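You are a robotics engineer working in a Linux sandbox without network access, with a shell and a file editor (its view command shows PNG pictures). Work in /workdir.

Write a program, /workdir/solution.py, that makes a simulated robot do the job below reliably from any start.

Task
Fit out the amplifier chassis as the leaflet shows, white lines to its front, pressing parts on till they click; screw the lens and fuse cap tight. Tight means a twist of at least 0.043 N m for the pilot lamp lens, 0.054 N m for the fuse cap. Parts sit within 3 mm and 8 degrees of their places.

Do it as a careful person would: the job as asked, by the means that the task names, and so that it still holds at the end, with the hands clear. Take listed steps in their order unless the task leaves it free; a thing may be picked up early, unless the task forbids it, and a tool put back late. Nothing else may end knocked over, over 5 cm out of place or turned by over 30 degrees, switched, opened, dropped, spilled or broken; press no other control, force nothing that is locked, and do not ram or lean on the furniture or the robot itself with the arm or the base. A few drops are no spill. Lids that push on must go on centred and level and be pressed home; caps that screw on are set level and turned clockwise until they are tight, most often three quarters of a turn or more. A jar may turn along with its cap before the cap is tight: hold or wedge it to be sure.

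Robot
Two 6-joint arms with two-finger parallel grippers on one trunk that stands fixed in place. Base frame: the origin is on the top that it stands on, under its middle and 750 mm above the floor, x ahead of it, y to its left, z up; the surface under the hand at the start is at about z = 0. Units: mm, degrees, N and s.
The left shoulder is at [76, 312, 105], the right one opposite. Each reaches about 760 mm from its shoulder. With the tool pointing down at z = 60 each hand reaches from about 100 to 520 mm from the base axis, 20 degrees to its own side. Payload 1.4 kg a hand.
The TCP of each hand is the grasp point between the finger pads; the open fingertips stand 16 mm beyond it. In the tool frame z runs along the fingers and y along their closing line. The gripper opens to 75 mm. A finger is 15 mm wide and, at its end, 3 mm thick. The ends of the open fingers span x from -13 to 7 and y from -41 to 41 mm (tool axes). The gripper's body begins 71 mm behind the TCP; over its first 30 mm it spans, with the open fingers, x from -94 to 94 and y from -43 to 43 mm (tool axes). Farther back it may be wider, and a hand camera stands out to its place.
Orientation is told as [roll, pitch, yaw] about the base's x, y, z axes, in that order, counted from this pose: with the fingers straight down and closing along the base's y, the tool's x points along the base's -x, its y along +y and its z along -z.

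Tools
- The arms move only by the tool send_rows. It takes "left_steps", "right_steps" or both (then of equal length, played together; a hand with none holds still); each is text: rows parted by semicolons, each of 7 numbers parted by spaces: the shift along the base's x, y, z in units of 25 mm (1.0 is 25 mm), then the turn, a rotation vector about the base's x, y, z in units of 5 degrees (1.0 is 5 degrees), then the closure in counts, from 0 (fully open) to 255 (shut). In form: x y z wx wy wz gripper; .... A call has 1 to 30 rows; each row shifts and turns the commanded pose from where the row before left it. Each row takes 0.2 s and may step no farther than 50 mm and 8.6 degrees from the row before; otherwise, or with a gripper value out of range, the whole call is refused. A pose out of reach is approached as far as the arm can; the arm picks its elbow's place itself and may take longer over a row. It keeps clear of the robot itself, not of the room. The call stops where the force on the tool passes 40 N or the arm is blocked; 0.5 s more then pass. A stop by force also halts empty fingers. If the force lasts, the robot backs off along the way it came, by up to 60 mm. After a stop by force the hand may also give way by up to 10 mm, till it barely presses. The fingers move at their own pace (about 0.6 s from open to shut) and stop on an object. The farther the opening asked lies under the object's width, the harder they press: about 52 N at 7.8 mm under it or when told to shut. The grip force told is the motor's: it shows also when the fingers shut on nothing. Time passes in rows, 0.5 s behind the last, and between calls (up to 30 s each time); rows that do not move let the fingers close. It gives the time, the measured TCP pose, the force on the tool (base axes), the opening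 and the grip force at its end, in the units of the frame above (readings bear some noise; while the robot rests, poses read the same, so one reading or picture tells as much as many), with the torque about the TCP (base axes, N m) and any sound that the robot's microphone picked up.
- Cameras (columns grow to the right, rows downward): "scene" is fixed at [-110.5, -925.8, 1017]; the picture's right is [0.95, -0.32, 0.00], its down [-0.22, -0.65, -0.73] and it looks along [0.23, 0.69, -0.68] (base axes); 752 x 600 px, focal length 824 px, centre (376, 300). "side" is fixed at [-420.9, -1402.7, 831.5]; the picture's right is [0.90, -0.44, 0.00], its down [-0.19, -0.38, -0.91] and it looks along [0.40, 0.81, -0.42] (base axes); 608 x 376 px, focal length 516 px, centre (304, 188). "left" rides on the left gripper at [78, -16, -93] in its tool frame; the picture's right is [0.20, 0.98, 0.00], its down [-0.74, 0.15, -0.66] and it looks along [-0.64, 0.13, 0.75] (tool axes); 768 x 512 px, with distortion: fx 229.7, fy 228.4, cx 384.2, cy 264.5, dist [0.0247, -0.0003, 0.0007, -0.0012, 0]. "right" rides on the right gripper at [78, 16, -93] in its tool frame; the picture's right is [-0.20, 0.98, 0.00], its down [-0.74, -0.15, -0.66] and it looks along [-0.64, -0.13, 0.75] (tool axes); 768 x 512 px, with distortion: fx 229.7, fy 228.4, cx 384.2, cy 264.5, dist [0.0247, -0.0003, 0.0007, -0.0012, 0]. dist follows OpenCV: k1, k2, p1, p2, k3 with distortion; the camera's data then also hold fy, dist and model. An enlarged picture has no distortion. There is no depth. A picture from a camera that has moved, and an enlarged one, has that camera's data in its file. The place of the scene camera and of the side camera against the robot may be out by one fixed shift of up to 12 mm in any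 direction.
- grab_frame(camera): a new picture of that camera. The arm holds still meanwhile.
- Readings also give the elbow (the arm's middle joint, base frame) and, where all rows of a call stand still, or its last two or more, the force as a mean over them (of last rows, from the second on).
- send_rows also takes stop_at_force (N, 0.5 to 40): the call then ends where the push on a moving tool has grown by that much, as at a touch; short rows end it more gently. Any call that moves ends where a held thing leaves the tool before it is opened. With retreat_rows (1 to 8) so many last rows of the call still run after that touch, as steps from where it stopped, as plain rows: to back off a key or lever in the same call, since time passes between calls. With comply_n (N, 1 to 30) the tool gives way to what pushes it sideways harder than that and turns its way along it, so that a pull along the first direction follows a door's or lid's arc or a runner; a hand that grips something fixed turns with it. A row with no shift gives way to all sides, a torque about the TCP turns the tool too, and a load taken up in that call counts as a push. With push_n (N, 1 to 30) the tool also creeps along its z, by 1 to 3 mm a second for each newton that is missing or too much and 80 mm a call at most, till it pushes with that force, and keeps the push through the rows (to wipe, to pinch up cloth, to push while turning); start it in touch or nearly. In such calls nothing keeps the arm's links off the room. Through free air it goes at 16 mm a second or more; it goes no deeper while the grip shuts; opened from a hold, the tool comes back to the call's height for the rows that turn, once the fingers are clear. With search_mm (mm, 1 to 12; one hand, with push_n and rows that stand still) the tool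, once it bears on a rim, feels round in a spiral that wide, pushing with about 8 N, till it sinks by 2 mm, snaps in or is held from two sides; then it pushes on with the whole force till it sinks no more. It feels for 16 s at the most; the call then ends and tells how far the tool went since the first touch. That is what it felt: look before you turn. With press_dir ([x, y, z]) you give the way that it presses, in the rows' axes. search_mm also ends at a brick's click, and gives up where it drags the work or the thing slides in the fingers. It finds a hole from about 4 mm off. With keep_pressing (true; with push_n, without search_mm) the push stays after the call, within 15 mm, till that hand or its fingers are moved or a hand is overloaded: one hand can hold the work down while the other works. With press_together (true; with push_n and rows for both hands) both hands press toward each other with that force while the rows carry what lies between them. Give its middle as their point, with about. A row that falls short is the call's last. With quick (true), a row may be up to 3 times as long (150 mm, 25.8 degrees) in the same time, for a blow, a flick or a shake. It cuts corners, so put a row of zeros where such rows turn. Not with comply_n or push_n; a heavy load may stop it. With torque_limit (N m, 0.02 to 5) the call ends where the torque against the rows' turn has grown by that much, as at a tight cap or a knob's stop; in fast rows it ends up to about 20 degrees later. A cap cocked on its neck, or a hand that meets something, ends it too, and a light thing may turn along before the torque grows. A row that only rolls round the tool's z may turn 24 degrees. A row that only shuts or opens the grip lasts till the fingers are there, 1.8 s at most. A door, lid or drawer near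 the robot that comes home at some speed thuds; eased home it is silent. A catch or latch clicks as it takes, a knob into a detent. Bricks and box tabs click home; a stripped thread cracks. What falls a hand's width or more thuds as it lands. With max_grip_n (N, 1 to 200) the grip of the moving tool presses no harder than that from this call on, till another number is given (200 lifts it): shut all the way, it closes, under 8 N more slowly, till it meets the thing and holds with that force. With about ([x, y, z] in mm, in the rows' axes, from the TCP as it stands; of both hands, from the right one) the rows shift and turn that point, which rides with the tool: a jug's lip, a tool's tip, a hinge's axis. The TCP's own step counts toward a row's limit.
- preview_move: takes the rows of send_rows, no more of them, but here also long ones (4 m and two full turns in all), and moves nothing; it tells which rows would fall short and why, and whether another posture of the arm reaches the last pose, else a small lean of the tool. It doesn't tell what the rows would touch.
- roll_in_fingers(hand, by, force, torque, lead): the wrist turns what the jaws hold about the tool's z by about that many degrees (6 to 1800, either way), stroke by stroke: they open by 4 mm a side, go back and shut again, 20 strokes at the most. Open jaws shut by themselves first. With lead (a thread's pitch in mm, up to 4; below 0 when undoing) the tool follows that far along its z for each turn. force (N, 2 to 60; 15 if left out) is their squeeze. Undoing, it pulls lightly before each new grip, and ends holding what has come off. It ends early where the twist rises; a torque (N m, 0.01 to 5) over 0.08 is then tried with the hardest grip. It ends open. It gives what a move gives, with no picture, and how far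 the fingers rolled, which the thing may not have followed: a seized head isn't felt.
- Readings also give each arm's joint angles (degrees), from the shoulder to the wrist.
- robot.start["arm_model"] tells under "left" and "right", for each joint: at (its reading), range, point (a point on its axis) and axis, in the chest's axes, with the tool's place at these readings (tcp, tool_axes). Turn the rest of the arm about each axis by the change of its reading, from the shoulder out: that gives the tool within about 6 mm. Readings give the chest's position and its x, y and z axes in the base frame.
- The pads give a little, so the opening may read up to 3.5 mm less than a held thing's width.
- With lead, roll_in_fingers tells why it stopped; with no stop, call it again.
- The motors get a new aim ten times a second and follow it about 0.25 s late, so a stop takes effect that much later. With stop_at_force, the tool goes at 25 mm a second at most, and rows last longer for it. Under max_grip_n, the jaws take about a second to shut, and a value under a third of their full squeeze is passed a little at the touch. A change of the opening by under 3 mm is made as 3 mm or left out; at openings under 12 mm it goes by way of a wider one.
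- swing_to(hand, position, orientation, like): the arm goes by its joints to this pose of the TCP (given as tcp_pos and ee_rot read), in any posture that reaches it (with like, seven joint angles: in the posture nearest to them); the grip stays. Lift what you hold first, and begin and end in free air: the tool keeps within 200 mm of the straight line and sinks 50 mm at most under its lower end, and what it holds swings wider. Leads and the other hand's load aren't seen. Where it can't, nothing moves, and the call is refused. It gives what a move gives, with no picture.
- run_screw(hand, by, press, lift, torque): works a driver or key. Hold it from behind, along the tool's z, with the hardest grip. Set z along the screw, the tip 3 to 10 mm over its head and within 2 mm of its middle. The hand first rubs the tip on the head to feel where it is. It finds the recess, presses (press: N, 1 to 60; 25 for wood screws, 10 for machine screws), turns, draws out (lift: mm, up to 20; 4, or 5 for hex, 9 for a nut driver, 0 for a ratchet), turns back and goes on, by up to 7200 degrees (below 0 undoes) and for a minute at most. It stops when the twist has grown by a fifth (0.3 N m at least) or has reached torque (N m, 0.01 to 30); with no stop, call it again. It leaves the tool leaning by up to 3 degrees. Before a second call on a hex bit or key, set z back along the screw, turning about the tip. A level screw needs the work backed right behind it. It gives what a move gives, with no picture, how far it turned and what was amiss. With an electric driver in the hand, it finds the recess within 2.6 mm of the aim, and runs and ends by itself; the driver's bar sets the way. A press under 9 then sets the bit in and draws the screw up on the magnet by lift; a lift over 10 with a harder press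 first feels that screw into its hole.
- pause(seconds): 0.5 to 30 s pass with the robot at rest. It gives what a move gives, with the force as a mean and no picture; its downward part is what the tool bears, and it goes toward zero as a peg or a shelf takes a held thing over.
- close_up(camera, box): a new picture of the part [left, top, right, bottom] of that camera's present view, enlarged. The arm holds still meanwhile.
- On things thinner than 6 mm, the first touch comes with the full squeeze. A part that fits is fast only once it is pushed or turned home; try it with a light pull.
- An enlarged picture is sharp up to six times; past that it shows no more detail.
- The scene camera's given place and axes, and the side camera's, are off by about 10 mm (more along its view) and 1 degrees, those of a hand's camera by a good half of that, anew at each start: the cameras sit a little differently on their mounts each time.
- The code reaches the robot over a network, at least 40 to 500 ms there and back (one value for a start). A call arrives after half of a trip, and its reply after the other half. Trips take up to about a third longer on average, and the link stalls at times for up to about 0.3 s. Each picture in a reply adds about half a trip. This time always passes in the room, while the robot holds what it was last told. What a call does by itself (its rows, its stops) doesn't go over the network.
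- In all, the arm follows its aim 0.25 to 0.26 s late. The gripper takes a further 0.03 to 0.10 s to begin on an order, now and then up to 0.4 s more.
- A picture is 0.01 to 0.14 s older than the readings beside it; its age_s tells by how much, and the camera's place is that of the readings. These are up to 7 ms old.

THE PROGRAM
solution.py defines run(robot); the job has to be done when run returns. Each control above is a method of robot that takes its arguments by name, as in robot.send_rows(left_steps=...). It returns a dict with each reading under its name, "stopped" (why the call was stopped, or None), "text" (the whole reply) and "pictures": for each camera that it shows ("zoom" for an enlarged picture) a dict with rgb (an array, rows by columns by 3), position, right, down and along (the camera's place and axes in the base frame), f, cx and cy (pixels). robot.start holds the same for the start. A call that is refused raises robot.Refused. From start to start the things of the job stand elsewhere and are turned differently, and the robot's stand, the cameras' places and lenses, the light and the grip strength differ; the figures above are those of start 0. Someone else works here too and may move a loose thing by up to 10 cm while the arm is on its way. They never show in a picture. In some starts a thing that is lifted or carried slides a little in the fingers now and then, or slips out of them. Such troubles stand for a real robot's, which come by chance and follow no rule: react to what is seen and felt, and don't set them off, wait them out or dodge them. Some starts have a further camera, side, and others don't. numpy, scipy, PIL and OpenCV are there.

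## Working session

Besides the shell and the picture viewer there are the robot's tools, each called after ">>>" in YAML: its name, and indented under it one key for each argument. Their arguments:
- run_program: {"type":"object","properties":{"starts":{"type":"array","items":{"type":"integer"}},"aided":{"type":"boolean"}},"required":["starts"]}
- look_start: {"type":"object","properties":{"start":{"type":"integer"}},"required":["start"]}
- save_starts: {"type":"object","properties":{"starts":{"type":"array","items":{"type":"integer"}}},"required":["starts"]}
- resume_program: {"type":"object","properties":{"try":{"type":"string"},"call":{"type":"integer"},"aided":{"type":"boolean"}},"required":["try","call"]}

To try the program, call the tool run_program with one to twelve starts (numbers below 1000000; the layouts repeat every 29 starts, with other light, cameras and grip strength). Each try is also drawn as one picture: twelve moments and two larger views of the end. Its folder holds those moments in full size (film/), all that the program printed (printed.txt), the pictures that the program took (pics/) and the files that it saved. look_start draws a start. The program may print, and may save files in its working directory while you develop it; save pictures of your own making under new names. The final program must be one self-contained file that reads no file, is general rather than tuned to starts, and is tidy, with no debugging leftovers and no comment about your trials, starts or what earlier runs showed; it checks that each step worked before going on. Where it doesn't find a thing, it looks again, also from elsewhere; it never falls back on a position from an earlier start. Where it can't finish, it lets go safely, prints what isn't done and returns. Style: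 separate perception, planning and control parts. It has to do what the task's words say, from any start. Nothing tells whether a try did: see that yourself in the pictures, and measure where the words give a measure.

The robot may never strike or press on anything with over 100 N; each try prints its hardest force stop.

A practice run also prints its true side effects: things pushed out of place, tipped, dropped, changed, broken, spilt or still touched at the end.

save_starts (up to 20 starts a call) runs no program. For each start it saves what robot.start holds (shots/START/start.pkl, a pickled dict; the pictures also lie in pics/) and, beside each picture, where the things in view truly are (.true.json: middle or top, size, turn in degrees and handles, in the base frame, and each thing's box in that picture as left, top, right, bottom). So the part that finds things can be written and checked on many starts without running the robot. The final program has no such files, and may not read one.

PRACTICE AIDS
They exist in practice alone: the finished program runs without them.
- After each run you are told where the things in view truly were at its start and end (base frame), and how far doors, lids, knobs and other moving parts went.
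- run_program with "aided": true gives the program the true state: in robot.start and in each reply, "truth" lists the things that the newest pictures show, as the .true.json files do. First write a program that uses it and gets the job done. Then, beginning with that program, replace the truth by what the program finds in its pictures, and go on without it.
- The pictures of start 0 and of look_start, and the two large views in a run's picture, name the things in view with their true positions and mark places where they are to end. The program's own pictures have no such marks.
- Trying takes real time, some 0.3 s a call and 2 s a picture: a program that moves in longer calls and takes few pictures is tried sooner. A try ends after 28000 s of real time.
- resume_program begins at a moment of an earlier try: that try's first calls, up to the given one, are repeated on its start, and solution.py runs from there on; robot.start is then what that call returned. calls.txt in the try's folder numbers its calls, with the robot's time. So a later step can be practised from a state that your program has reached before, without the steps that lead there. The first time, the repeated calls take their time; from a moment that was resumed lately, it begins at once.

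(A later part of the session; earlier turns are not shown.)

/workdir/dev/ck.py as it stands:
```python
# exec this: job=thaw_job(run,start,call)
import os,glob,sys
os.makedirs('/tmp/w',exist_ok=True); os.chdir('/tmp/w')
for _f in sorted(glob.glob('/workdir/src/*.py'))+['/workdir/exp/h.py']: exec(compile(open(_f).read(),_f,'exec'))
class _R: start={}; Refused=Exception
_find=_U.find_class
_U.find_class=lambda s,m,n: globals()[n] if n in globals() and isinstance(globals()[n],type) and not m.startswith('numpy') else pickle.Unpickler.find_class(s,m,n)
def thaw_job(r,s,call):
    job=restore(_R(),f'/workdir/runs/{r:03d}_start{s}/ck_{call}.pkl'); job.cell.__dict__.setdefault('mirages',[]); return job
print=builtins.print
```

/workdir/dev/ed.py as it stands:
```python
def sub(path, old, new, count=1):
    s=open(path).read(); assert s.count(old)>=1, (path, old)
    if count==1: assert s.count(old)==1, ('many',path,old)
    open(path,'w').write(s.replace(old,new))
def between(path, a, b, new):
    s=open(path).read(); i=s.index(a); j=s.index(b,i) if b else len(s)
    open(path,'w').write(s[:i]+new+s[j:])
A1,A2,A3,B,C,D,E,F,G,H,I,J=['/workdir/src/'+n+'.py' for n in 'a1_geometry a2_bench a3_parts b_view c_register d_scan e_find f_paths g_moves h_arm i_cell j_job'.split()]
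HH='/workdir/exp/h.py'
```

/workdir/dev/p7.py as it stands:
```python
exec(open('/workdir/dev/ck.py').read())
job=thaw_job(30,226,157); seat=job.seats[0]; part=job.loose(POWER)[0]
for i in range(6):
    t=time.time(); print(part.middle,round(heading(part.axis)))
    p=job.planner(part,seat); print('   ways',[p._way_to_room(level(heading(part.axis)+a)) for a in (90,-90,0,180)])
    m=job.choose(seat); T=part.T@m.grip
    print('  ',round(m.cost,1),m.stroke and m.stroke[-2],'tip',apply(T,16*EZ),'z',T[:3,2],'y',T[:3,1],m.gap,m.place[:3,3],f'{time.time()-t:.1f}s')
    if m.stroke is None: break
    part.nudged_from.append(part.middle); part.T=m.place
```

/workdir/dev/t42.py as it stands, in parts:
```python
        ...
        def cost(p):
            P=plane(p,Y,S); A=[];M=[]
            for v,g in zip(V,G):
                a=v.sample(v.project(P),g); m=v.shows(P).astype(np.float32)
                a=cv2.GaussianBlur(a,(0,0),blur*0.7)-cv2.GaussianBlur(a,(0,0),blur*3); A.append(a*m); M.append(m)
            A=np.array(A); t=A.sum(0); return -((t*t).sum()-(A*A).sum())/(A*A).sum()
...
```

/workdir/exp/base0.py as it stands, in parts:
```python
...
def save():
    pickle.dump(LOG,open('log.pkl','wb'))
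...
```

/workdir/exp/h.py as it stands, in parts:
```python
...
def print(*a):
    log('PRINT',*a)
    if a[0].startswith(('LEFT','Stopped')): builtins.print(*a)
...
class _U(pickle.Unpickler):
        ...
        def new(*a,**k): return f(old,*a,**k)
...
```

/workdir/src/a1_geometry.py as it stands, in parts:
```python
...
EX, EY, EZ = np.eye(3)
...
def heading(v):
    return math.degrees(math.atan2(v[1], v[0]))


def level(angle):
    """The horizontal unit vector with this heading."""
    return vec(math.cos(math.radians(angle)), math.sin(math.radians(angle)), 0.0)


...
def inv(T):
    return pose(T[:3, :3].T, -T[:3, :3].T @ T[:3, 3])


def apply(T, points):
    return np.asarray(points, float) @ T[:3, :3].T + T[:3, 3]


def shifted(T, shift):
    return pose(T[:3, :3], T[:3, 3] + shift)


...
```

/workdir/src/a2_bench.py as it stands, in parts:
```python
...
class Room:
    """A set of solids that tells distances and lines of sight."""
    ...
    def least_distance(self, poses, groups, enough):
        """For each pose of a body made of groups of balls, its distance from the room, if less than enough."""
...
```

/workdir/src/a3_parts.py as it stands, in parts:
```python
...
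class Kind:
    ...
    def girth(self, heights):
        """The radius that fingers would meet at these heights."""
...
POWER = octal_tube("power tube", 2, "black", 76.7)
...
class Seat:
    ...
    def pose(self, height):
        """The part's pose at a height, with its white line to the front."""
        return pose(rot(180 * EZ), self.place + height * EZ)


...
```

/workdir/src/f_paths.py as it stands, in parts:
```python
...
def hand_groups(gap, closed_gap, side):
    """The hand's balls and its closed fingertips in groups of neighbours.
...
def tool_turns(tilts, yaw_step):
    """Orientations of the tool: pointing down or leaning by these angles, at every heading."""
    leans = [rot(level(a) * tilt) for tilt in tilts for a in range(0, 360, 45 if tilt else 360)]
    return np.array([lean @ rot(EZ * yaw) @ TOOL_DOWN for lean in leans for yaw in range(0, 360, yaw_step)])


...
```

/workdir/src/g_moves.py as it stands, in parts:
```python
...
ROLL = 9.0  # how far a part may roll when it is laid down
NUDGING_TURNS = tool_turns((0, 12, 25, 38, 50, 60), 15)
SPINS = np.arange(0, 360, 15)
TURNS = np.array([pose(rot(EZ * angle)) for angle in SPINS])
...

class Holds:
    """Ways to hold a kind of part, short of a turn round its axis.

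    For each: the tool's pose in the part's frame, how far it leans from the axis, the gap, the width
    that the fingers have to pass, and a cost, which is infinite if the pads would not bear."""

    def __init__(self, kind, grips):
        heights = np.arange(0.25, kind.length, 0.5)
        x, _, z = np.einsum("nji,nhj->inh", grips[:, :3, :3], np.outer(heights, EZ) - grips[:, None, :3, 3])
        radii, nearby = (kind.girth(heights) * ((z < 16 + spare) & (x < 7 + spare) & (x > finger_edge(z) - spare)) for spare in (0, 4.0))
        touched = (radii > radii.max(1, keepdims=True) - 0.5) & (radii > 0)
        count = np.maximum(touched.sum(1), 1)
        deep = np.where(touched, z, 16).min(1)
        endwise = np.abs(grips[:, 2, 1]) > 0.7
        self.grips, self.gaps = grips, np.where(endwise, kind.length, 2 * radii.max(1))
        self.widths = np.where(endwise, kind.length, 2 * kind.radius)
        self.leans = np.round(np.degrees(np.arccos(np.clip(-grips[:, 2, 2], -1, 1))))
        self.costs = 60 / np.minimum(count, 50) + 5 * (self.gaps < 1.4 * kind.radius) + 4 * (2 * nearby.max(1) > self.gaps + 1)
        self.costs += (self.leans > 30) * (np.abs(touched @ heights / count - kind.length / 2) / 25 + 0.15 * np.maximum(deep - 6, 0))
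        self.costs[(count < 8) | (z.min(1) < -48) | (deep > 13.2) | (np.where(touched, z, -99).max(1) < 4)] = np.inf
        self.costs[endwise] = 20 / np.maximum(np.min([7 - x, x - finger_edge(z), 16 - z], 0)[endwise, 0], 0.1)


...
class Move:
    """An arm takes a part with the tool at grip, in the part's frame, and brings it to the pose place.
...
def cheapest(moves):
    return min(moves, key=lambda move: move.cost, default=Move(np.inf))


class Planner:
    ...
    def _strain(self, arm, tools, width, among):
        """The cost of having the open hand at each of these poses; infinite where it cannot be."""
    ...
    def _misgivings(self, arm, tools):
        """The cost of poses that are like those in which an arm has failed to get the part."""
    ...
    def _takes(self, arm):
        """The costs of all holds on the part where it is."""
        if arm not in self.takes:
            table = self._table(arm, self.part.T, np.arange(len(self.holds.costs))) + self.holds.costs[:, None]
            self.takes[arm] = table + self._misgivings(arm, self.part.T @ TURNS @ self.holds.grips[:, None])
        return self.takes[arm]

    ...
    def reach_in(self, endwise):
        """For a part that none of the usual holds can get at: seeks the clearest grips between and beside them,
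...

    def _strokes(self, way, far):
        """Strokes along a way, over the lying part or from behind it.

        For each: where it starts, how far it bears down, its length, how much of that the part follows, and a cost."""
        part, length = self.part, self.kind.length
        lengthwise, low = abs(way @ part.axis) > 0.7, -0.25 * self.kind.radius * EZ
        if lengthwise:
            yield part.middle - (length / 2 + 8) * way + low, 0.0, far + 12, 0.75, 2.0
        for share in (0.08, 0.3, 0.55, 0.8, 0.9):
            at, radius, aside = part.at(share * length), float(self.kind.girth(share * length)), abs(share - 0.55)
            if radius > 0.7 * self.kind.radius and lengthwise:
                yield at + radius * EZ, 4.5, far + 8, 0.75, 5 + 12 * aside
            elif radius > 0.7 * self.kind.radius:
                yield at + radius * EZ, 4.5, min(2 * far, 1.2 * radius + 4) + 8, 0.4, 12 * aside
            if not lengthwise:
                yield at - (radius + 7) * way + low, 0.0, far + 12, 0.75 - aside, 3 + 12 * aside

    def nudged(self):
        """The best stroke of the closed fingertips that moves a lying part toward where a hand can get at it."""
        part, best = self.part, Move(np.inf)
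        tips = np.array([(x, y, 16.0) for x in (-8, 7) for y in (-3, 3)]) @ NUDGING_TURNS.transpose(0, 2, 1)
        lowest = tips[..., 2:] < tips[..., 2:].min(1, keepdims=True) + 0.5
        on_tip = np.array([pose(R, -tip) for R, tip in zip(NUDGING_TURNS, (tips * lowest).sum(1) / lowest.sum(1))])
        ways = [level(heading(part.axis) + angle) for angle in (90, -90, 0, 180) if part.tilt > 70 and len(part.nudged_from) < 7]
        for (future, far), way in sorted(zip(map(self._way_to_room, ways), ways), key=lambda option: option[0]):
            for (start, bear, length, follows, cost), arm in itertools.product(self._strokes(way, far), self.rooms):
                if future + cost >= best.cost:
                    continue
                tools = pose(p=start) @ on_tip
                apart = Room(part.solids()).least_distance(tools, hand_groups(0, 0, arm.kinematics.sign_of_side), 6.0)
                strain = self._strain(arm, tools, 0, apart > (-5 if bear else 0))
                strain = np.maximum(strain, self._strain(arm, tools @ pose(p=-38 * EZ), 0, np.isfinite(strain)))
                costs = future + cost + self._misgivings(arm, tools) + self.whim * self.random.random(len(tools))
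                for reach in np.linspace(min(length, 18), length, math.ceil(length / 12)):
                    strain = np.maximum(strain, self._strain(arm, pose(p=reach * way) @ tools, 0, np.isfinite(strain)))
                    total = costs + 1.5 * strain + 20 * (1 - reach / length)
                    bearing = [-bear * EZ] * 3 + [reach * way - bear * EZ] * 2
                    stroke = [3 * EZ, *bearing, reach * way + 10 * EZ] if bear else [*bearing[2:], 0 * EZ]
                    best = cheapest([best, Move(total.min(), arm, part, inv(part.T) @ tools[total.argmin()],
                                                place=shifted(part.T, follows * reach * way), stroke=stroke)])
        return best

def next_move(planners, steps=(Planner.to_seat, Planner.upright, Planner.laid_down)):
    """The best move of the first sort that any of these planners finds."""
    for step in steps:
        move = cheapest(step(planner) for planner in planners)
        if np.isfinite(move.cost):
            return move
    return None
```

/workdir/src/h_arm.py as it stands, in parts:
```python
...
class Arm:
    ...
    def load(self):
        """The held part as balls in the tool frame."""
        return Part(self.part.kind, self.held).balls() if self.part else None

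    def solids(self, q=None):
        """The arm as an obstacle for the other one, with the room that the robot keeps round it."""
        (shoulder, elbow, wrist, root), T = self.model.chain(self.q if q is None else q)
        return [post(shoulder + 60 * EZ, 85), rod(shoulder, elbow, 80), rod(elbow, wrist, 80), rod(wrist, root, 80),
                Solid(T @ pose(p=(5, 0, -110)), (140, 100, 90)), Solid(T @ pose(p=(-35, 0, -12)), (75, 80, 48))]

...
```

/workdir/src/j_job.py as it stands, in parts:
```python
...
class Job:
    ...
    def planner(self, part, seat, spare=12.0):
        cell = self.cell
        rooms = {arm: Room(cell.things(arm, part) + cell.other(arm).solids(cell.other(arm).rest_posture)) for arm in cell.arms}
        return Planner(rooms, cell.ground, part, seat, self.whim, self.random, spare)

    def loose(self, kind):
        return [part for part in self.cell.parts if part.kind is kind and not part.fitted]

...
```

```bash
cd /workdir; cat src/f_paths.py src/h_arm.py
```

```text
# ======================================================================================
# Planning: the arm's shape, clear paths and places to look from
# ======================================================================================

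OPEN = 75.0
LINK_RADIUS = 41.0


def finger_edge(z):
    """The x of a finger's sloping edge; its straight edge is at x = 7 and its tip at z = 16."""
    return np.interp(z, (-50, -40, -20, 0, 8, 16), (-95, -68, -44, -24, -13, -8))


@functools.lru_cache(maxsize=None)
def hand_balls(gap, side):
    """Balls (x, y, z, radius in the tool frame) that fill the fingers, the gripper and its camera."""
    balls = []
    for z in (15.5, 10, 4, -3, -11, -20, -30, -41, -53):
        r = np.interp(z, (-55, -30, -10, 0, 7, 16), (22, 13, 8, 5.5, 4.4, 3)) / 2
        far = finger_edge(z)
        for x in np.linspace(7 - r, far + r, 1 + math.ceil((7 - far - 2 * r) / max(5, 1.6 * r))):
            balls += [(x, s * (gap / 2 + r), z, r) for s in (1, -1)]
    wide = max(45, gap / 2 + 25) - 12
    balls += [(x, y, -77, 12.5) for x in np.linspace(-83, -5, 5) for y in np.linspace(-wide, wide, 6)]
    balls += [(-44, 0, z, 31) for z in (-105, -130, -155, -178)]
    balls += [(-15 + 93 * t, -16 * side * t, -118, 10) for t in np.linspace(0, 1, 7)]
    return np.array(balls + [(88, -16 * side, -103, 20)], float)


@functools.lru_cache(maxsize=None)
def hand_groups(gap, closed_gap, side):
    """The hand's balls and its closed fingertips in groups of neighbours.

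    The balls are made the larger the farther they are from the fingertips."""
    closed = hand_balls(closed_gap, side)
    balls = np.concatenate([hand_balls(gap, side), closed[closed[:, 2] > 0]])
    balls[:, 3] += 0.03 * np.maximum(np.hypot(balls[:, 0], balls[:, 2] - 8) - 15, 0)
    groups = [balls]
    while len(groups) < 16:
        group = groups.pop(int(np.argmax([np.ptp(g[:, :3], axis=0).max() * len(g) ** 0.5 for g in groups])))
        along = group[:, np.ptp(group[:, :3], axis=0).argmax()]
        groups += [group[along <= along.mean()], group[along > along.mean()]]
    return np.array([np.resize(group, (max(map(len, groups)), 4)) for group in groups])


class Clearance:
    """How far an arm, with its fingers at a gap and a load (balls in the tool frame), keeps from a room."""

    LEVERS = np.radians(vec(430, 430, 380, 260, 190, 110))

    def __init__(self, model, room, gap, load=None):
        self.model, self.room = model, room
        self.balls = hand_balls(round(gap), model.kinematics.sign_of_side)
        if load is not None:
            self.balls = np.concatenate([self.balls, load])

    def of_hand(self, T):
        return float((self.room.distances(apply(T, self.balls[:, :3])).min(1) - self.balls[:, 3]).min())

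    def of_arm(self, q):
        (shoulder, elbow, wrist, root), T = self.model.chain(q)
        links = np.concatenate([np.linspace(elbow, wrist, 6, endpoint=False), apply(T, self.model.kinematics.wrist_points(q))])
        clear = self.room.distances(np.concatenate([apply(T, self.balls[:, :3]), links])).min(1)
        clear -= np.concatenate([self.balls[:, 3], np.full(len(links), LINK_RADIUS)])
        return float(min(clear.min(), 3.5 * self.model.kinematics.folding_margin(q), (root - shoulder) @ level(q[0]) - 45))

    def travel(self, a, b):
        """About the farthest that any point of the hand goes between two postures."""
        return norm((b - a) * self.LEVERS)


def plan_path(clearance, start, goal, margin=16.0):
    """Postures from start to goal, clear of the room between each and the next; None if none are found.

    Close to either end the path may come as near to things as that end does."""
    ends = [(q, min(clearance.of_arm(q) - 1.0, margin)) for q in (start, goal)]

    def spare(q):
        wanted = min([margin] + [clear + 0.2 * clearance.travel(q, end) for end, clear in ends])
        return clearance.of_arm(q) - wanted

    def reach(a, b):
        """How much of the way from a to b is free."""
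        length, done = clearance.travel(a, b), 0.0
        room = spare(a)
        while done < length:
            ahead = min(length, done + max(7.0, 0.8 * room))
            room = spare(a + (b - a) * ahead / length)
            if room < 0:
                return done / length
            done = ahead
        return 1.0

    if reach(start, goal) == 1.0:
        return [start, goal]
    random = np.random.default_rng(0)
    kinematics = clearance.model.kinematics
    low = np.maximum(np.minimum(start, goal) - (25, 35, 45, 50, 30, 50), kinematics.low + 5)
    high = np.minimum(np.maximum(start, goal) + (25, 12, 20, 20, 30, 50), kinematics.high - 5)
    trees = [[[start]], [[goal]]]
    ceiling = max(kinematics.forward(start)[2, 3], kinematics.forward(goal)[2, 3], 140.0) + 40
    for attempt in range(500):
        target, tips = min(random.uniform(low, high, (8, 6)), key=lambda q: max(kinematics.forward(q)[2, 3], ceiling + attempt / 2)), []
        for tree in trees[::1 if attempt % 2 else -1]:
            branch = min(tree, key=lambda path: clearance.travel(path[-1], target))
            share = reach(branch[-1], target)
            if share == 0:
                break
            target = branch[-1] + (target - branch[-1]) * (share if share == 1 else 0.85 * share)
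            tree.append(branch + [target])
            tips.append(share)
        if len(tips) == 2 and tips[1] == 1.0:
            return shorten(trees[0][-1] + trees[1][-1][-2::-1], clearance, reach, random)
    return None


def shorten(path, clearance, reach, random):
    """Drops corners of a path and draws the others in, as far as it stays clear."""
    for attempt in range(12):
        i = 1
        while i < len(path) - 1:
            before, corner, after = path[i - 1:i + 2]
            if attempt % 4 == 0 and reach(before, after) == 1.0:
                del path[i]
                continue
            middle = before + (after - before) * random.uniform(0.2, 0.8)
            drawn = corner + (middle - corner) * random.uniform(0.0, 0.7, 6)
            if reach(before, drawn) == 1.0 and reach(drawn, after) == 1.0:
                path[i] = drawn
            i += 1
    return path


def way_clear(clearance, q):
    """Where the tool gets farthest from things by a short straight move, without first coming nearer to them."""
    model, kinematics = clearance.model, clearance.model.kinematics
    tool, start = model.tool(q), clearance.of_arm(q)
    best, merit = tool, min(start, 18.0)
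    for main in (-tool[:3, 2], EZ):
        for way in [main] + [unit(main + aside * level(a)) for aside in (0.35, 1.0, 4.0) for a in range(0, 360, 45)]:
            for far in range(5, 76, 5):
                T = shifted(tool, far * way)
                posture = model.joints(T)
                if kinematics.margin(posture) < min(kinematics.margin(q), 1.0) or clearance.of_arm(posture) < min(start, 4.0) - 1.2:
                    break
                worth = min(clearance.of_arm(posture), 18.0) - far / 40 - 2 * norm(way - main)
                best, merit = max((best, merit), (T, worth), key=lambda option: option[1])
    return best


def way_out(clearance, tool, part, rise=25.0):
    """The tool's poses that lift a part it has just gripped, drawing it out sideways first if that is clearer."""
    if part.tilt < 60:
        return [shifted(tool, rise * part.axis)]

    def squeeze(aside):
        steps = [aside * share for share in (0.3, 0.6, 1)] + [aside + rise * share * EZ for share in (0.2, 0.5, 1)]
        return sum(max(0.0, 1.5 - clearance.of_hand(shifted(tool, step))) for step in steps) + norm(aside) / 20

    aside = min([0 * EZ] + [far * level(a) + 0.5 * EZ for far in (5, 12, 25, 38, 50) for a in range(0, 360, 30)], key=squeeze)
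    return [shifted(tool, aside), shifted(tool, aside + rise * EZ)]


def tool_turns(tilts, yaw_step):
    """Orientations of the tool: pointing down or leaning by these angles, at every heading."""
    leans = [rot(level(a) * tilt) for tilt in tilts for a in range(0, 360, 45 if tilt else 360)]
    return np.array([lean @ rot(EZ * yaw) @ TOOL_DOWN for lean in leans for yaw in range(0, 360, yaw_step)])


LOOKING_TURNS = tool_turns((0, 10, 20, 30, 42), 15)


def viewpoint(clearance, now, eye, target, margin=22.0, heading_wanted=None):
    """A clear posture, close to the present one, with the camera at eye and the target well in its picture."""
    model = clearance.model
    lens = vec(CAMERA_AT[0], -16 * model.kinematics.sign_of_side, CAMERA_AT[2])
    way = unit(target - eye) @ LOOKING_TURNS
    down = np.degrees(np.arctan2(-way[:, 0], way[:, 2]))
    across = np.degrees(np.arcsin(way[:, 1]))
    off_centre = np.hypot((down - 14) / 9, across / 22)
    poses = np.array([pose(R, eye - R @ lens) for R in LOOKING_TURNS[off_centre < 1]]).reshape(-1, 4, 4)
    postures = model.rough_joints(poses)
    cost = np.linalg.norm((postures - now) * clearance.LEVERS, axis=1) + 110 * off_centre[off_centre < 1]
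    if heading_wanted is not None:
        cost += 8 * np.abs(wrap(np.degrees(np.arctan2(-poses[:, 1, 0], -poses[:, 0, 0])) - heading_wanted))
    reached = model.kinematics.margin(postures) > 5
    return next((q for q in postures[reached][np.argsort(cost[reached])][:40] if clearance.of_arm(q) > margin), None)


# ======================================================================================
# Control: one arm. Its joints are soft, so it is told poses through its model, and presses
# by aiming beyond what it touches.
# ======================================================================================


class Setback(Exception):
    """A step did not go as it should."""


class GiveUp(Exception):
    """The job cannot go on."""


def closure_for(gap):
    return int(np.clip(round(255 * (1 - gap / OPEN)), 0, 255))


class Arm:
    BENCH_GUESS = vec(260.0, 120.0, 0.0)

    def __init__(self, robot, name):
        self.robot, self.name = robot, name
        self.kinematics = Kinematics(robot.start["arm_model"][name], robot.start["chest position"])
        self.model = ArmModel(self.kinematics, self.BENCH_GUESS)
        self.rest_posture = vec(50.0 * self.kinematics.sign_of_side, -28.0, 108.0, 80.0, 0.0, 0.0)
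        self.closure, self.play, self.q, self.clicked = 0, 0.0, None, False
        self.part, self.held, self.held_gap = None, None, 0.0
        self._note(robot.start)
        self.aim = self.read

    def _note(self, reply):
        self.reply = reply
        self.read = pose_from_reading(reply[f"{self.name}_tcp_pos"], reply[f"{self.name}_ee_rot"])
        q = self.kinematics.inverse(self.read)
        self._note_swing(self.kinematics.from_reading(reply[f"{self.name}_joint angles"]) if np.isnan(q).any() else q)
        self.gap = reply[f"{self.name}_finger_gap"]
        self.clicked |= bool(re.search(r"heard:.*(snap|click)", reply["text"]))
        if self.part:
            self.part.T = self.tool @ self.held

    def _note_swing(self, q):
        if self.q is not None:
            self.play = float(np.clip(self.play + (q[0] - self.q[0]) / 0.15, -1, 1))
        self.q = q

    @property
    def tool(self):
        """Where the tool truly is."""
        return self.model.tool(self.q, self.play)

    @property
    def aimed(self):
        """Where the tool would truly be if it touched nothing."""
        q = self.kinematics.inverse(self.aim)
        return self.tool if np.isnan(q).any() else self.model.tool(q, self.play)

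    @property
    def foot(self):
        return self.model.on_bench(self.kinematics.base * (1, 1, 0))

    @property
    def load(self):
        """The held part as balls in the tool frame."""
        return Part(self.part.kind, self.held).balls() if self.part else None

    def solids(self, q=None):
        """The arm as an obstacle for the other one, with the room that the robot keeps round it."""
        (shoulder, elbow, wrist, root), T = self.model.chain(self.q if q is None else q)
        return [post(shoulder + 60 * EZ, 85), rod(shoulder, elbow, 80), rod(elbow, wrist, 80), rod(wrist, root, 80),
                Solid(T @ pose(p=(5, 0, -110)), (140, 100, 90)), Solid(T @ pose(p=(-35, 0, -12)), (75, 80, 48))]

    def stand_solids(self):
        """The arm's own foot, and the mast that stands between the arms."""
        x, y, _ = self.foot
        mast = self.model.on_bench(vec(-20, 0, 0)) * (1, 1, 0)
        return [block((x - 52, x + 52, y - 118, y + 118), 35.0), post(vec(x, y, 130), 58), post(mast + 700 * EZ, 86)]

    def reaches(self, T, margin=-2.0):
        return self.kinematics.margin(self.model.joints(T, self.play)) > margin

    def posture(self, T):
        if not self.reaches(T):
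            raise Setback(f"a pose is out of the {self.name} arm's reach")
        return self.model.joints(T, self.play)

    def _row(self, A, B):
        step = np.concatenate([(B[:3, 3] - A[:3, 3]) / 25.0, rotvec(B[:3, :3] @ A[:3, :3].T) / 5.0])
        return " ".join(f"{v:.4f}" for v in step) + f" {self.closure}"

    def _send(self, aims, **options):
        """Steps through these aims, given as the motors read them; gives why it has not got there, if so."""
        for first in range(0, len(aims), 30):
            poses = [self.aim] + aims[first:first + 30]
            rows = "; ".join(self._row(A, B) for A, B in zip(poses, poses[1:]))
            try:
                self._note(self.robot.send_rows(**{f"{self.name}_steps": rows}, **options))
            except self.robot.Refused as refusal:
                raise Setback(f"a move was refused: {refusal}")
            stopped = self.reply["stopped"]
            self.aim = self.read if stopped else poses[-1]
            if self.part and (stopped or self.gap < 0.5 * self.held_gap):
                self._note(self.robot.pause(seconds=0.5))
                if self.gap < 0.5 * self.held_gap:
                    raise Setback(f"the {self.part.kind.name} has left the fingers")
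            if stopped or "out of reach" in self.reply["text"]:
                return stopped or "a pose is out of its reach"
        return None

    def _send_all(self, aims, **options):
        stopped = self._send(aims, **options)
        if stopped:
            raise Setback(f"the {self.name} arm was stopped: {stopped}")

    def follow(self, path, stride=42.0):
        """Goes through a path of postures in free air, slowing down at its corners."""
        aims, self.aim = [], self.read
        for a, b in zip(path, path[1:]):
            fine = [self.kinematics.forward(q) for q in np.linspace(a, b, 17)]
            gaps = np.array([pose_gap(A, B) for A, B in zip(fine, fine[1:])]).max(0) * 16
            count = math.ceil(max(gaps[0] / stride, gaps[1] / 8.2, 0.01))
            pace = np.concatenate([[0.35], np.ones(count - 1), [0.45, 0.2]])
            aims += [self.kinematics.forward(a + (b - a) * share) for share in np.cumsum(pace) / pace.sum()]
            self._note_swing(b)
        self._send_all(aims)
        if pose_gap(self.read, self.aim)[0] > 22:
            raise Setback(f"the {self.name} arm is held up")

    def _pressing(self, q, force):
        """The joints to aim for, so that the held part's foot, stopped at a posture, presses straight down."""
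        return np.clip(self.kinematics.pressing(q, self.held[:3, 3], force), self.kinematics.low + 1, self.kinematics.high - 1)

    def _aims(self, poses, stride, force=0.0):
        """The aims along straight lines through true poses, at most a stride apart."""
        aims = [self.aim]
        for q in map(self.posture, poses):
            A, B = aims[-1], self.kinematics.forward(self._pressing(q, force) if force else q)
            distance, angle = pose_gap(A, B)
            count = math.ceil(max(distance / stride, angle / 8.4, 0.01))
            aims += [blend(A, B, (i + 1) / count) for i in range(count)]
        return aims[1:]

    def glide(self, *poses, stride=8.0):
        self._send_all(self._aims(poses, stride))

    def rub(self, poses, force):
        """Draws the held part's foot over a surface with this force, or more where the arm is stiff,
        and ends bearing on it a little harder."""
        q, forward = self.posture(poses[-1]), self.kinematics.forward
        give = max(forward(q)[2, 3] - forward(self._pressing(q, 1.0))[2, 3], 0.7)
        self._send_all(self._aims(poses, 9.0, force * max(1, 2 / give)) + [forward(self._pressing(q, max(5, 7 / give)))])

    def close_in(self, T, last=8.0):
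        """Goes straight to a pose, and makes up for its lag before the last stretch; gives whether nothing held it up."""
        near = blend(T, self.tool, min(last / (pose_gap(T, self.tool)[0] + 1e-6), 0.6))
        for goal, within in ((near, 12.0), (T, 6.0)):
            self.aim = self.read
            self.glide(goal)
            if pose_gap(self.tool, goal)[0] > within:
                return False
        self.settle(T, 1.6, 1)
        return pose_gap(self.tool, T)[0] < 4

    def twist(self, poses, torque):
        """Turns through true poses; gives whether this much torque has stopped it."""
        stopped = self._send(self._aims(poses, 12.0), torque_limit=torque)
        if stopped and "torque" not in stopped:
            raise Setback(f"the {self.name} arm was stopped: {stopped}")
        return bool(stopped)

    def settle(self, T, within=0.8, tries=3):
        """Corrects what the soft joints leave over; only for use in free air."""
        for _ in range(tries):
            if max(pose_gap(self.tool, T)) < within:
                break
            self.aim = self.read
            self.glide(T, stride=6.0)

    def press(self, q, force):
        """Presses the held part's foot straight down on what has stopped it at a posture; False if it is cut short."""
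        start = self.kinematics.inverse(self.aim)
        goal = self._pressing(q, force)
        count = math.ceil(np.abs(goal - start).max() / 0.8 + 0.01)
        return not self._send([self.kinematics.forward(step) for step in np.linspace(start, goal, count + 1)[1:]])

    def set_gap(self, gap, force=200):
        self.closure = closure_for(gap)
        self._send([self.aim], max_grip_n=force)

    def grip(self, part, force):
        """Closes the fingers on a part, which comes to lie midway between them."""
        self.set_gap(0, force)
        held = Part(part.kind, inv(self.tool) @ part.T)
        if abs(held.axis[1]) > 0.7:
            touch, R = held.middle, align(held.axis, held.axis * EY)
        else:
            touch, R = held.at((10 * EZ - held.at(0)) @ held.axis), align(held.axis, held.axis * (1, 0, 1))
        self.held = pose(R @ held.T[:3, :3], touch * (1, 0, 1) + R @ (held.at(0) - touch))
        self.part, self.held_gap = part, self.gap

    def release(self, gap, gently=False):
        """Opens the fingers; gently, they first let the part come to rest between them."""
        self.part = None
        if gently:
            self.set_gap(self.gap + 4.5)
        self.set_gap(gap)

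    def picture(self, box=None):
        """A picture from the hand's camera, or an enlarged part of it, with the lens's true pose."""
        if box is None:
            reply = self.robot.grab_frame(camera=self.name)
        else:
            reply = self.robot.close_up(camera=self.name, box=[int(round(b)) for b in box])
        view = View(reply["pictures"]["zoom" if box is not None else self.name])
        view.shot = Shot(self.q, self.play, inv(self.read) @ view.T)
        view.past_fingers = view.shot.lens[:3, :3].T @ vec(1.0, 0.0, 0.62)
        view.T, view.gap = self.model.camera(view.shot), self.gap
        return view
```

```bash
cd /workdir; ls runs/030_start226/pics | tail -20; python -c "
from PIL import Image
im=Image.open('shots/23/pics/000_scene.png'); print(im.size)
im=Image.open('runs/030_start226/film/11_326s.png'); print(im.size)
"; cat shots/23/pics/000_left.true.json | head -c 2500
```

```text
213_left.json
213_left.png
214_zoom.json
214_zoom.png
219_left.json
219_left.png
220_zoom.json
220_zoom.png
222_left.json
222_left.png
223_zoom.json
223_zoom.png
228_left.json
228_left.png
229_zoom.json
229_zoom.png
231_left.json
231_left.png
232_zoom.json
232_zoom.png
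(752, 600)
(640, 400)
{"time_s": 0.0, "things": [{"name": "mains fuse", "centre": [217.0, 397.0, 25.0], "size": [6.0, 6.0, 32.0], "yaw": -90.0, "tilt": 0, "foot_top_z": [9.0, 41.0], "box": [249, 150, 270, 167]}, {"name": "power tube", "centre": [424.0, 591.0, 15.0], "size": [32.0, 32.0, 77.0], "yaw": -155.0, "tilt": 93, "foot_top_z": [-5.0, 36.0], "box": [391, 317, 432, 331]}, {"name": "power tube", "centre": [219.0, 499.0, 25.0], "size": [32.0, 32.0, 77.0], "yaw": -134.0, "tilt": 93, "foot_top_z": [7.0, 42.0], "box": [348, 141, 416, 226]}, {"name": "rectifier tube", "centre": [291.0, 575.0, 25.0], "size": [32.0, 32.0, 87.0], "yaw": 84.0, "tilt": 92, "foot_top_z": [7.0, 42.0], "box": [399, 242, 478, 279]}, {"name": "filter capacitor", "centre": [331.0, 459.0, 46.0], "size": [32.0, 32.0, 68.0], "yaw": -110.0, "tilt": 0, "foot_top_z": [12.0, 80.0], "box": [309, 260, 345, 318]}, {"name": "preamp tube", "centre": [212.0, 449.0, 19.0], "size": [20.0, 20.0, 56.0], "yaw": -85.0, "tilt": 90, "foot_top_z": [9.0, 29.0], "box": [316, 124, 343, 198]}, {"name": "preamp tube", "centre": [229.0, 554.0, 19.0], "size": [20.0, 20.0, 56.0], "yaw": -107.0, "tilt": 90, "foot_top_z": [9.0, 29.0], "box": [415, 179, 470, 229]}, {"name": "preamp tube", "centre": [326.0, 403.0, 37.0], "size": [20.0, 20.0, 56.0], "yaw": -34.0, "tilt": 20, "foot_top_z": [6.0, 68.0], "box": [258, 255, 286, 277]}, {"name": "tube shield", "centre": [224.0, -245.0, 21.0], "size": [26.0, 25.0, 63.0], "yaw": 163.0, "tilt": 90, "foot_top_z": [9.0, 34.0]}, {"name": "tube shield", "centre": [339.0, -237.0, 41.0], "size": [26.0, 25.0, 63.0], "yaw": -90.0, "tilt": 0, "foot_top_z": [9.0, 72.0]}, {"name": "tube shield", "centre": [345.0, -308.0, 21.0], "size": [26.0, 25.0, 63.0], "yaw": 124.0, "tilt": 90, "foot_top_z": [9.0, 34.0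]}, {"name": "fuse cap", "centre": [192.0, -194.0, 22.0], "size": [21.0, 21.0, 25.0], "yaw": -119.0, "tilt": 0, "foot_top_z": [9.0, 34.0]}, {"name": "pilot lamp lens", "centre": [339.0, -134.0, 17.0], "size": [19.0, 18.0, 15.0], "yaw": -90.0, "tilt": 0, "foot_top_z": [9.0, 24.0]}, {"name": "amplifier knob", "centre": [305.0, -80.0, 18.0], "size": [24.0, 23.0, 18.0], "yaw": -77.0, "tilt": 0, "foot_top_z": [9.0, 27.0]}, {"name": "amplifier knob", "centre": [276.0, -145.0, 18.0], "size": [24.0, 23.0, 18.0], "yaw": -125.0, "tilt": 0, "foot_top_z": [9.0, 27.0]}, {"name": "amplifier knob", "centre": [325.0, -183.0, 18.0], "size": [24.0, 23.0, 18.0], "yaw": -42.0, "tilt": 0, "foot_top_z": [9.0, 27.0]}]}
```

View /workdir/runs/030_start226/film.png

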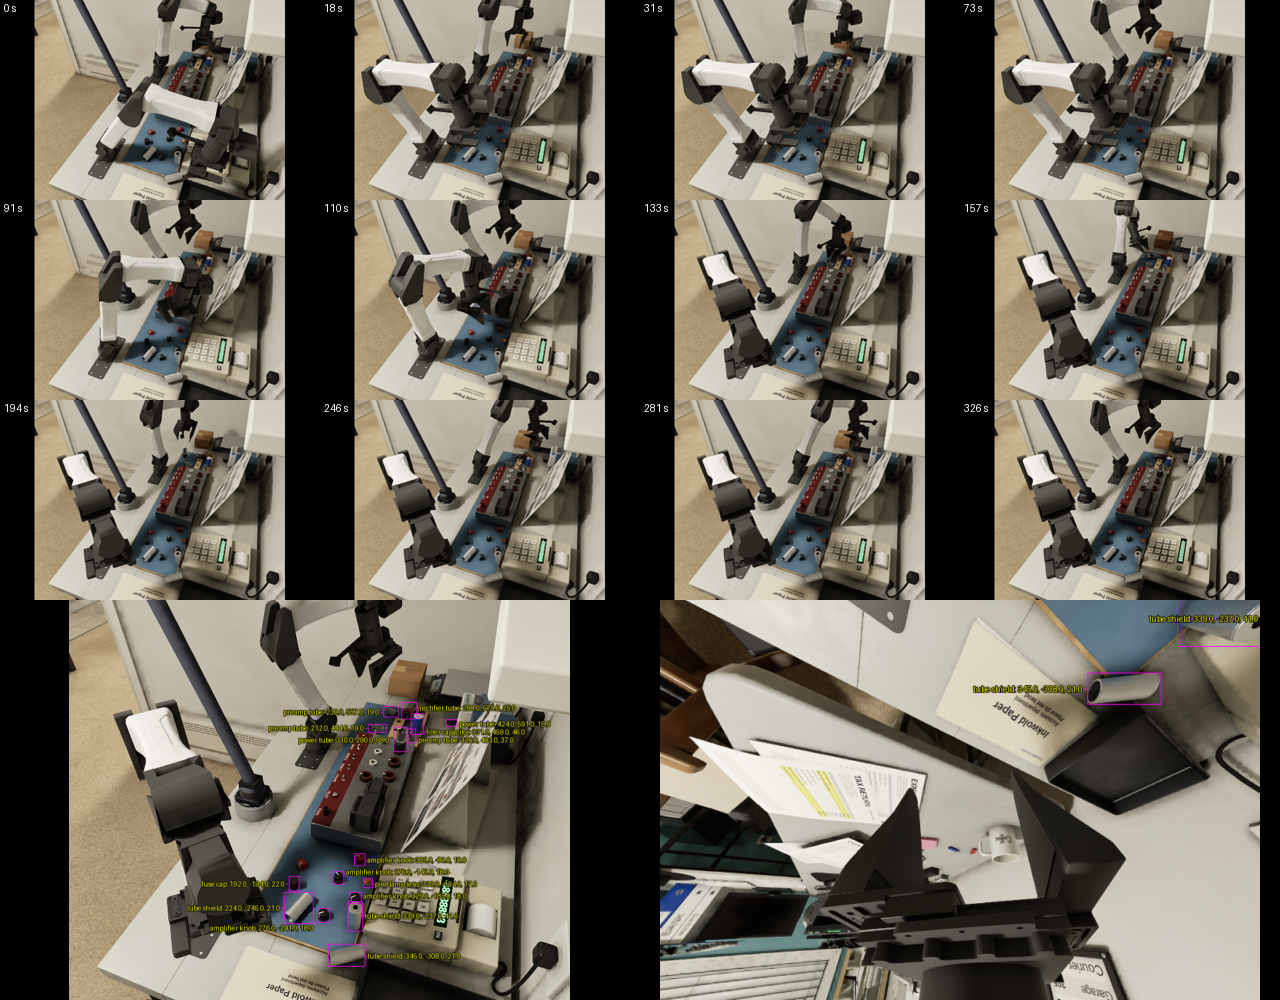

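```bash
cd /workdir; python -c "
from PIL import Image
ims=[Image.open(f'runs/030_start226/pics/{n}.png').convert('RGB') for n in ['228_left','229_zoom','222_left','223_zoom']]
W=Image.new('RGB',(1536,1024))
for i,im in enumerate(ims): W.paste(im.resize((768,512)),((i%2)*768,(i//2)*512))
W.save('v/a.png')"
```

```text
(no output)
```

View /workdir/v/a.png

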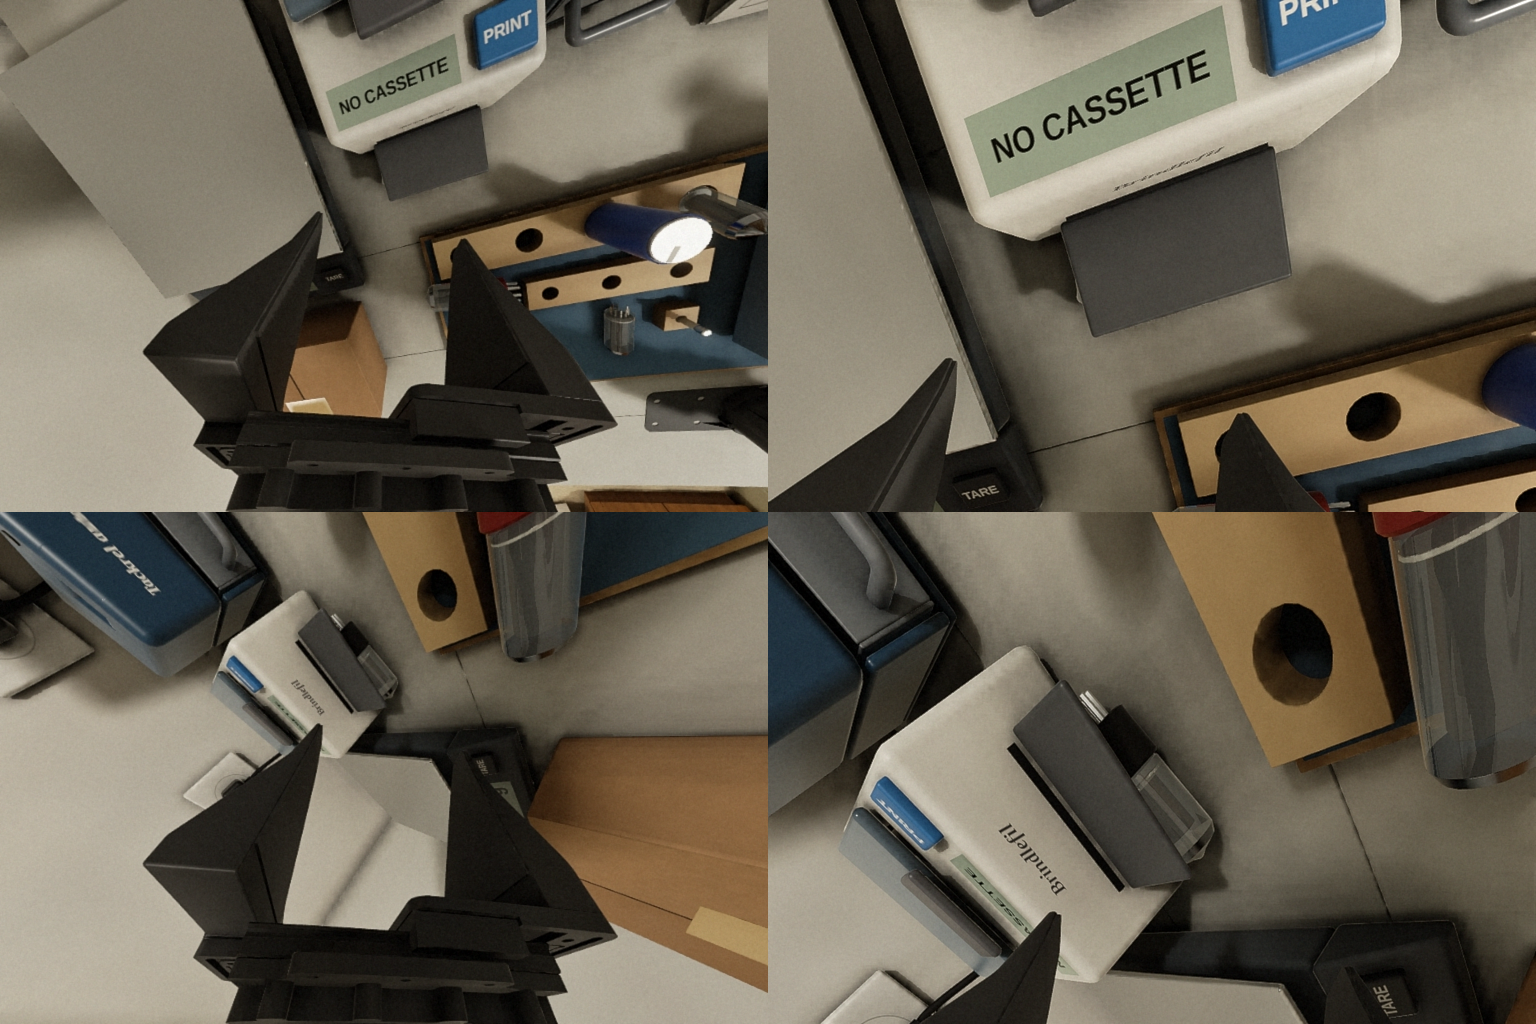

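```bash
cd /workdir; cat > dev/p8.py <<'E'
exec(open('/workdir/dev/ck.py').read())
job=thaw_job(30,226,157); seat=job.seats[0]; part=job.loose(POWER)[0]; T0=part.T.copy()
ax=level(heading(part.axis))
for d in (4,8,12,16,22):
  for spare in (12,7):
    part.T=shifted(T0,d*ax); t=time.time()
    p=job.planner(part,seat,spare); u=min(p._takes(a).min() for a in p.rooms)
    p=p.reach_in(False); r=min(p._takes(a).min() for a in p.rooms)
    m=next_move([p])
    print(d,spare,'usual',round(u,1),'reach',round(r,1),m and (round(m.cost,1),apply(part.T@m.grip,16*EZ).round(),(part.T@m.grip)[:3,2].round(2),(part.T@m.grip)[:3,0].round(2),m.gap,m.place[:3,2].round(2)),f'{time.time()-t:.1f}s')
E
timeout 500 python dev/p8.py; python - <<'E'
import json,glob
for L in range(29):
    t=json.load(open(f'/workdir/shots/{L}/pics/000_left.true.json'))['things']
    f=[x for x in t if x['name']=='mains fuse'][0]['centre']; cy=f[1]-247
    for x in t:
        c=x['centre']; b=(c[0]-259,c[1]-cy,c[2])
        if b[0]>95 and b[1]>200: print(L,cy,x['name'],b,x['yaw'],x['tilt'])
E
```

```text
4 12 usual inf reach 20.9 (np.float64(60.6), array([161., 479.,  13.]), array([ 0.4,  0.1, -0.9]), array([ 0.2, -1. ,  0. ]), np.float64(28.4), array([ 0.5, -0.9, -0.1])) 2.1s
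4 7 usual inf reach 21.9 (np.float64(61.2), array([162., 479.,  14.]), array([ 0.5,  0. , -0.9]), array([ 0.2, -1. ,  0.1]), np.float64(28.4), array([-0.9,  0.5, -0.1])) 2.1s
8 12 usual inf reach 17.0 (np.float64(56.8), array([159., 480.,  13.]), array([ 0.4,  0.1, -0.9]), array([ 0.2, -1. ,  0. ]), np.float64(28.4), array([-0.9,  0.5, -0.1])) 2.2s
8 7 usual inf reach 16.6 (np.float64(56.2), array([160., 482.,  14.]), array([ 0.5,  0.1, -0.9]), array([ 0.2, -1. ,  0. ]), np.float64(28.4), array([-0.9,  0.5, -0.1])) 2.1s
12 12 usual inf reach 14.5 (np.float64(54.0), array([158., 481.,  13.]), array([ 0.3,  0.1, -0.9]), array([ 0.2, -1. , -0. ]), np.float64(28.4), array([-0.9,  0.5, -0.1])) 2.1s
12 7 usual inf reach 14.2 (np.float64(53.6), array([160., 482.,  14.]), array([ 0.5,  0.1, -0.9]), array([ 0.2, -1. , -0. ]), np.float64(28.4), array([-0.9,  0.5, -0.1])) 2.1s
16 12 usual inf reach 13.3 (np.float64(52.9), array([158., 483.,  13.]), array([ 0.4,  0.1, -0.9]), array([ 0.2, -1. , -0. ]), np.float64(28.4), array([-0.9,  0.5, -0.1])) 2.2s
16 7 usual inf reach 13.2 (np.float64(52.6), array([161., 483.,  14.]), array([ 0.5,  0.1, -0.9]), array([ 0.3, -1. , -0. ]), np.float64(28.4), array([-0.9,  0.5, -0.1])) 2.2s
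22 12 usual inf reach 12.5 (np.float64(52.3), array([158., 482.,  13.]), array([ 0.3,  0.1, -0.9]), array([ 0.3, -1. , -0.1]), np.float64(28.4), array([-0.9,  0.5, -0.1])) 2.2s
22 7 usual inf reach 12.5 (np.float64(51.8), array([161., 482.,  14.]), array([ 0.4,  0.1, -0.9]), array([ 0.2, -1. , -0. ]), np.float64(28.4), array([-0.9,  0.5, -0.1])) 2.3s
0 100.0 power tube (157.0, 248.0, 16.0) -5.0 93
0 100.0 power tube (158.0, 486.0, 16.0) -165.0 93
1 200.0 preamp tube (96.0, 495.0, 10.0) 80.0 90
3 199.0 power tube (129.0, 479.0, 16.0) 38.0 93Traceback (most recent call last):
  File "<stdin>", line 4, in <module>
IndexError: list index out of range
```

```bash
cd /workdir; cat > /tmp/e.py <<'E'
exec(open('/workdir/dev/ed.py').read())
between(G,"    def _strokes(self, way, far):","def next_move(",'''    def _strokes(self, way, far):
        """Strokes along a way, over the lying part or from behind it.

        For each: where it starts, how far it bears down, its length, how much of that the part follows, and a cost."""
        part, length = self.part, self.kind.length
        lengthwise = abs(way @ part.axis) > 0.7
        lows = [-self.kind.radius * EZ / 4, (3.5 - self.kind.radius) * EZ]
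        for low in lows if lengthwise else ():
            yield part.middle - (length / 2 + RUN_UP) * way + low, 0.0, far + RUN_UP + 4, 1.0, 2.0
        for share in (0.08, 0.3, 0.55, 0.8, 0.9):
            at, radius, aside = part.at(share * length), float(self.kind.girth(share * length)), abs(share - 0.55)
            if radius > 0.7 * self.kind.radius and lengthwise:
                yield at + radius * EZ, 4.5, far + 8, 0.75, 5 + 12 * aside
            elif radius > 0.7 * self.kind.radius:
                yield at + radius * EZ, 4.5, min(2 * far, 1.2 * radius + 4) + 8, 0.4, 12 * aside
            if not lengthwise:
                yield at - (radius + RUN_UP) * way + lows[0], 0.0, far + RUN_UP + 4, 1 - aside, 3 + 12 * aside

    def _nudge(self, arm, way, start, bear, length, follows):
        """The best way for an arm to make a stroke, or as much of it as there is room for."""
        part, best = self.part, Move(np.inf)
        tools, fingers = pose(p=start) @ NUDGING_POSES, hand_groups(0, 0, arm.kinematics.sign_of_side)
        apart = Room(part.solids()).least_distance(tools, fingers, 20.0)
        strain = self._strain(arm, tools, 0, apart > (-5 if bear else 0))
        strain = np.maximum(strain, self._strain(arm, tools @ pose(p=-38 * EZ), 0, np.isfinite(strain)))
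        costs = self._misgivings(arm, tools) + self.whim * self.random.random(len(tools))
        idle = np.maximum(apart, 0) * (bear == 0)
        for reach in np.linspace(0, length, math.ceil(length / 4) + 1)[1:]:
            strain = np.maximum(strain, self._strain(arm, pose(p=reach * way) @ tools, 0, np.isfinite(strain)))
            moved = follows * (reach - idle)
            total = np.where(moved > 4.5, costs + 1.5 * strain + 20 * (length - reach + idle / 4) / length, np.inf)
            i, bearing = total.argmin(), [-bear * EZ] * 3 + [reach * way - bear * EZ] * 2
            stroke = [3 * EZ, *bearing, reach * way + 10 * EZ] if bear else [*bearing[2:], 0 * EZ]
            best = cheapest([best, Move(total[i], arm, part, inv(part.T) @ tools[i], place=shifted(part.T, moved[i] * way), stroke=stroke)])
        return best

    def nudged(self):
        """The best stroke of the closed fingertips that moves a lying part toward where a hand can get at it."""
        part, best = self.part, Move(np.inf)
        ways = [level(heading(part.axis) + angle) for angle in (90, -90, 0, 180) if part.tilt > 70 and len(part.nudged_from) < 7]
        for (future, far), way in sorted(zip(map(self._way_to_room, ways), ways), key=lambda option: option[0]):
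            for (*stroke, cost), arm in itertools.product(self._strokes(way, far), self.rooms):
                if future + cost < best.cost:
                    move = self._nudge(arm, way, *stroke)
                    move.cost += future + cost
                    best = cheapest([best, move])
        return best


''')
sub(G,"NUDGING_TURNS = tool_turns((0, 12, 25, 38, 50, 60), 15)\n","RUN_UP = 8.0  # how far behind a part a push begins\n")
sub(G,"class Holds:",'''def on_fingertips(turns):
    """Poses of the tool at these turns, with the lowest point of its closed fingertips at the origin."""
    tips = np.array([(x, y, 16.0) for x in (-8, 7) for y in (-3, 3)]) @ turns.transpose(0, 2, 1)
    lowest = tips[..., 2:] < tips[..., 2:].min(1, keepdims=True) + 0.5
    return np.array([pose(R, -tip) for R, tip in zip(turns, (tips * lowest).sum(1) / lowest.sum(1))])


NUDGING_POSES = on_fingertips(tool_turns((0, 12, 25, 32, 38, 50, 60), 15))


class Holds:''')
E
python /tmp/e.py; grep -n "def between" -A12 dev/ed.py; timeout 300 python dev/p7.py
```

```text
5:def between(path, a, b, new):
6-    s=open(path).read(); i=s.index(a); j=s.index(b,i) if b else len(s)
7-    open(path,'w').write(s[:i]+new+s[j:])
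8-A1,A2,A3,B,C,D,E,F,G,H,I,J=['/workdir/src/'+n+'.py' for n in 'a1_geometry a2_bench a3_parts b_view c_register d_scan e_find f_paths g_moves h_arm i_cell j_job'.split()]
9-HH='/workdir/exp/h.py'
[165.7 441.4  17. ] 103
   ways [(np.float64(15.137057778672613), 10), (inf, 0), (np.float64(15.26336821619344), 25), (np.float64(21.60470463558696), 5)]Traceback (most recent call last):
  File "/workdir/dev/p7.py", line 6, in <module>
    m=job.choose(seat); T=part.T@m.grip
  File "/workdir/src/j_job.py", line 53, in choose
    raise (Setback if self.stumped < 6 else GiveUp)(f"no way is found to take a {seat.kind.name}")
Setback: no way is found to take a power tube
```

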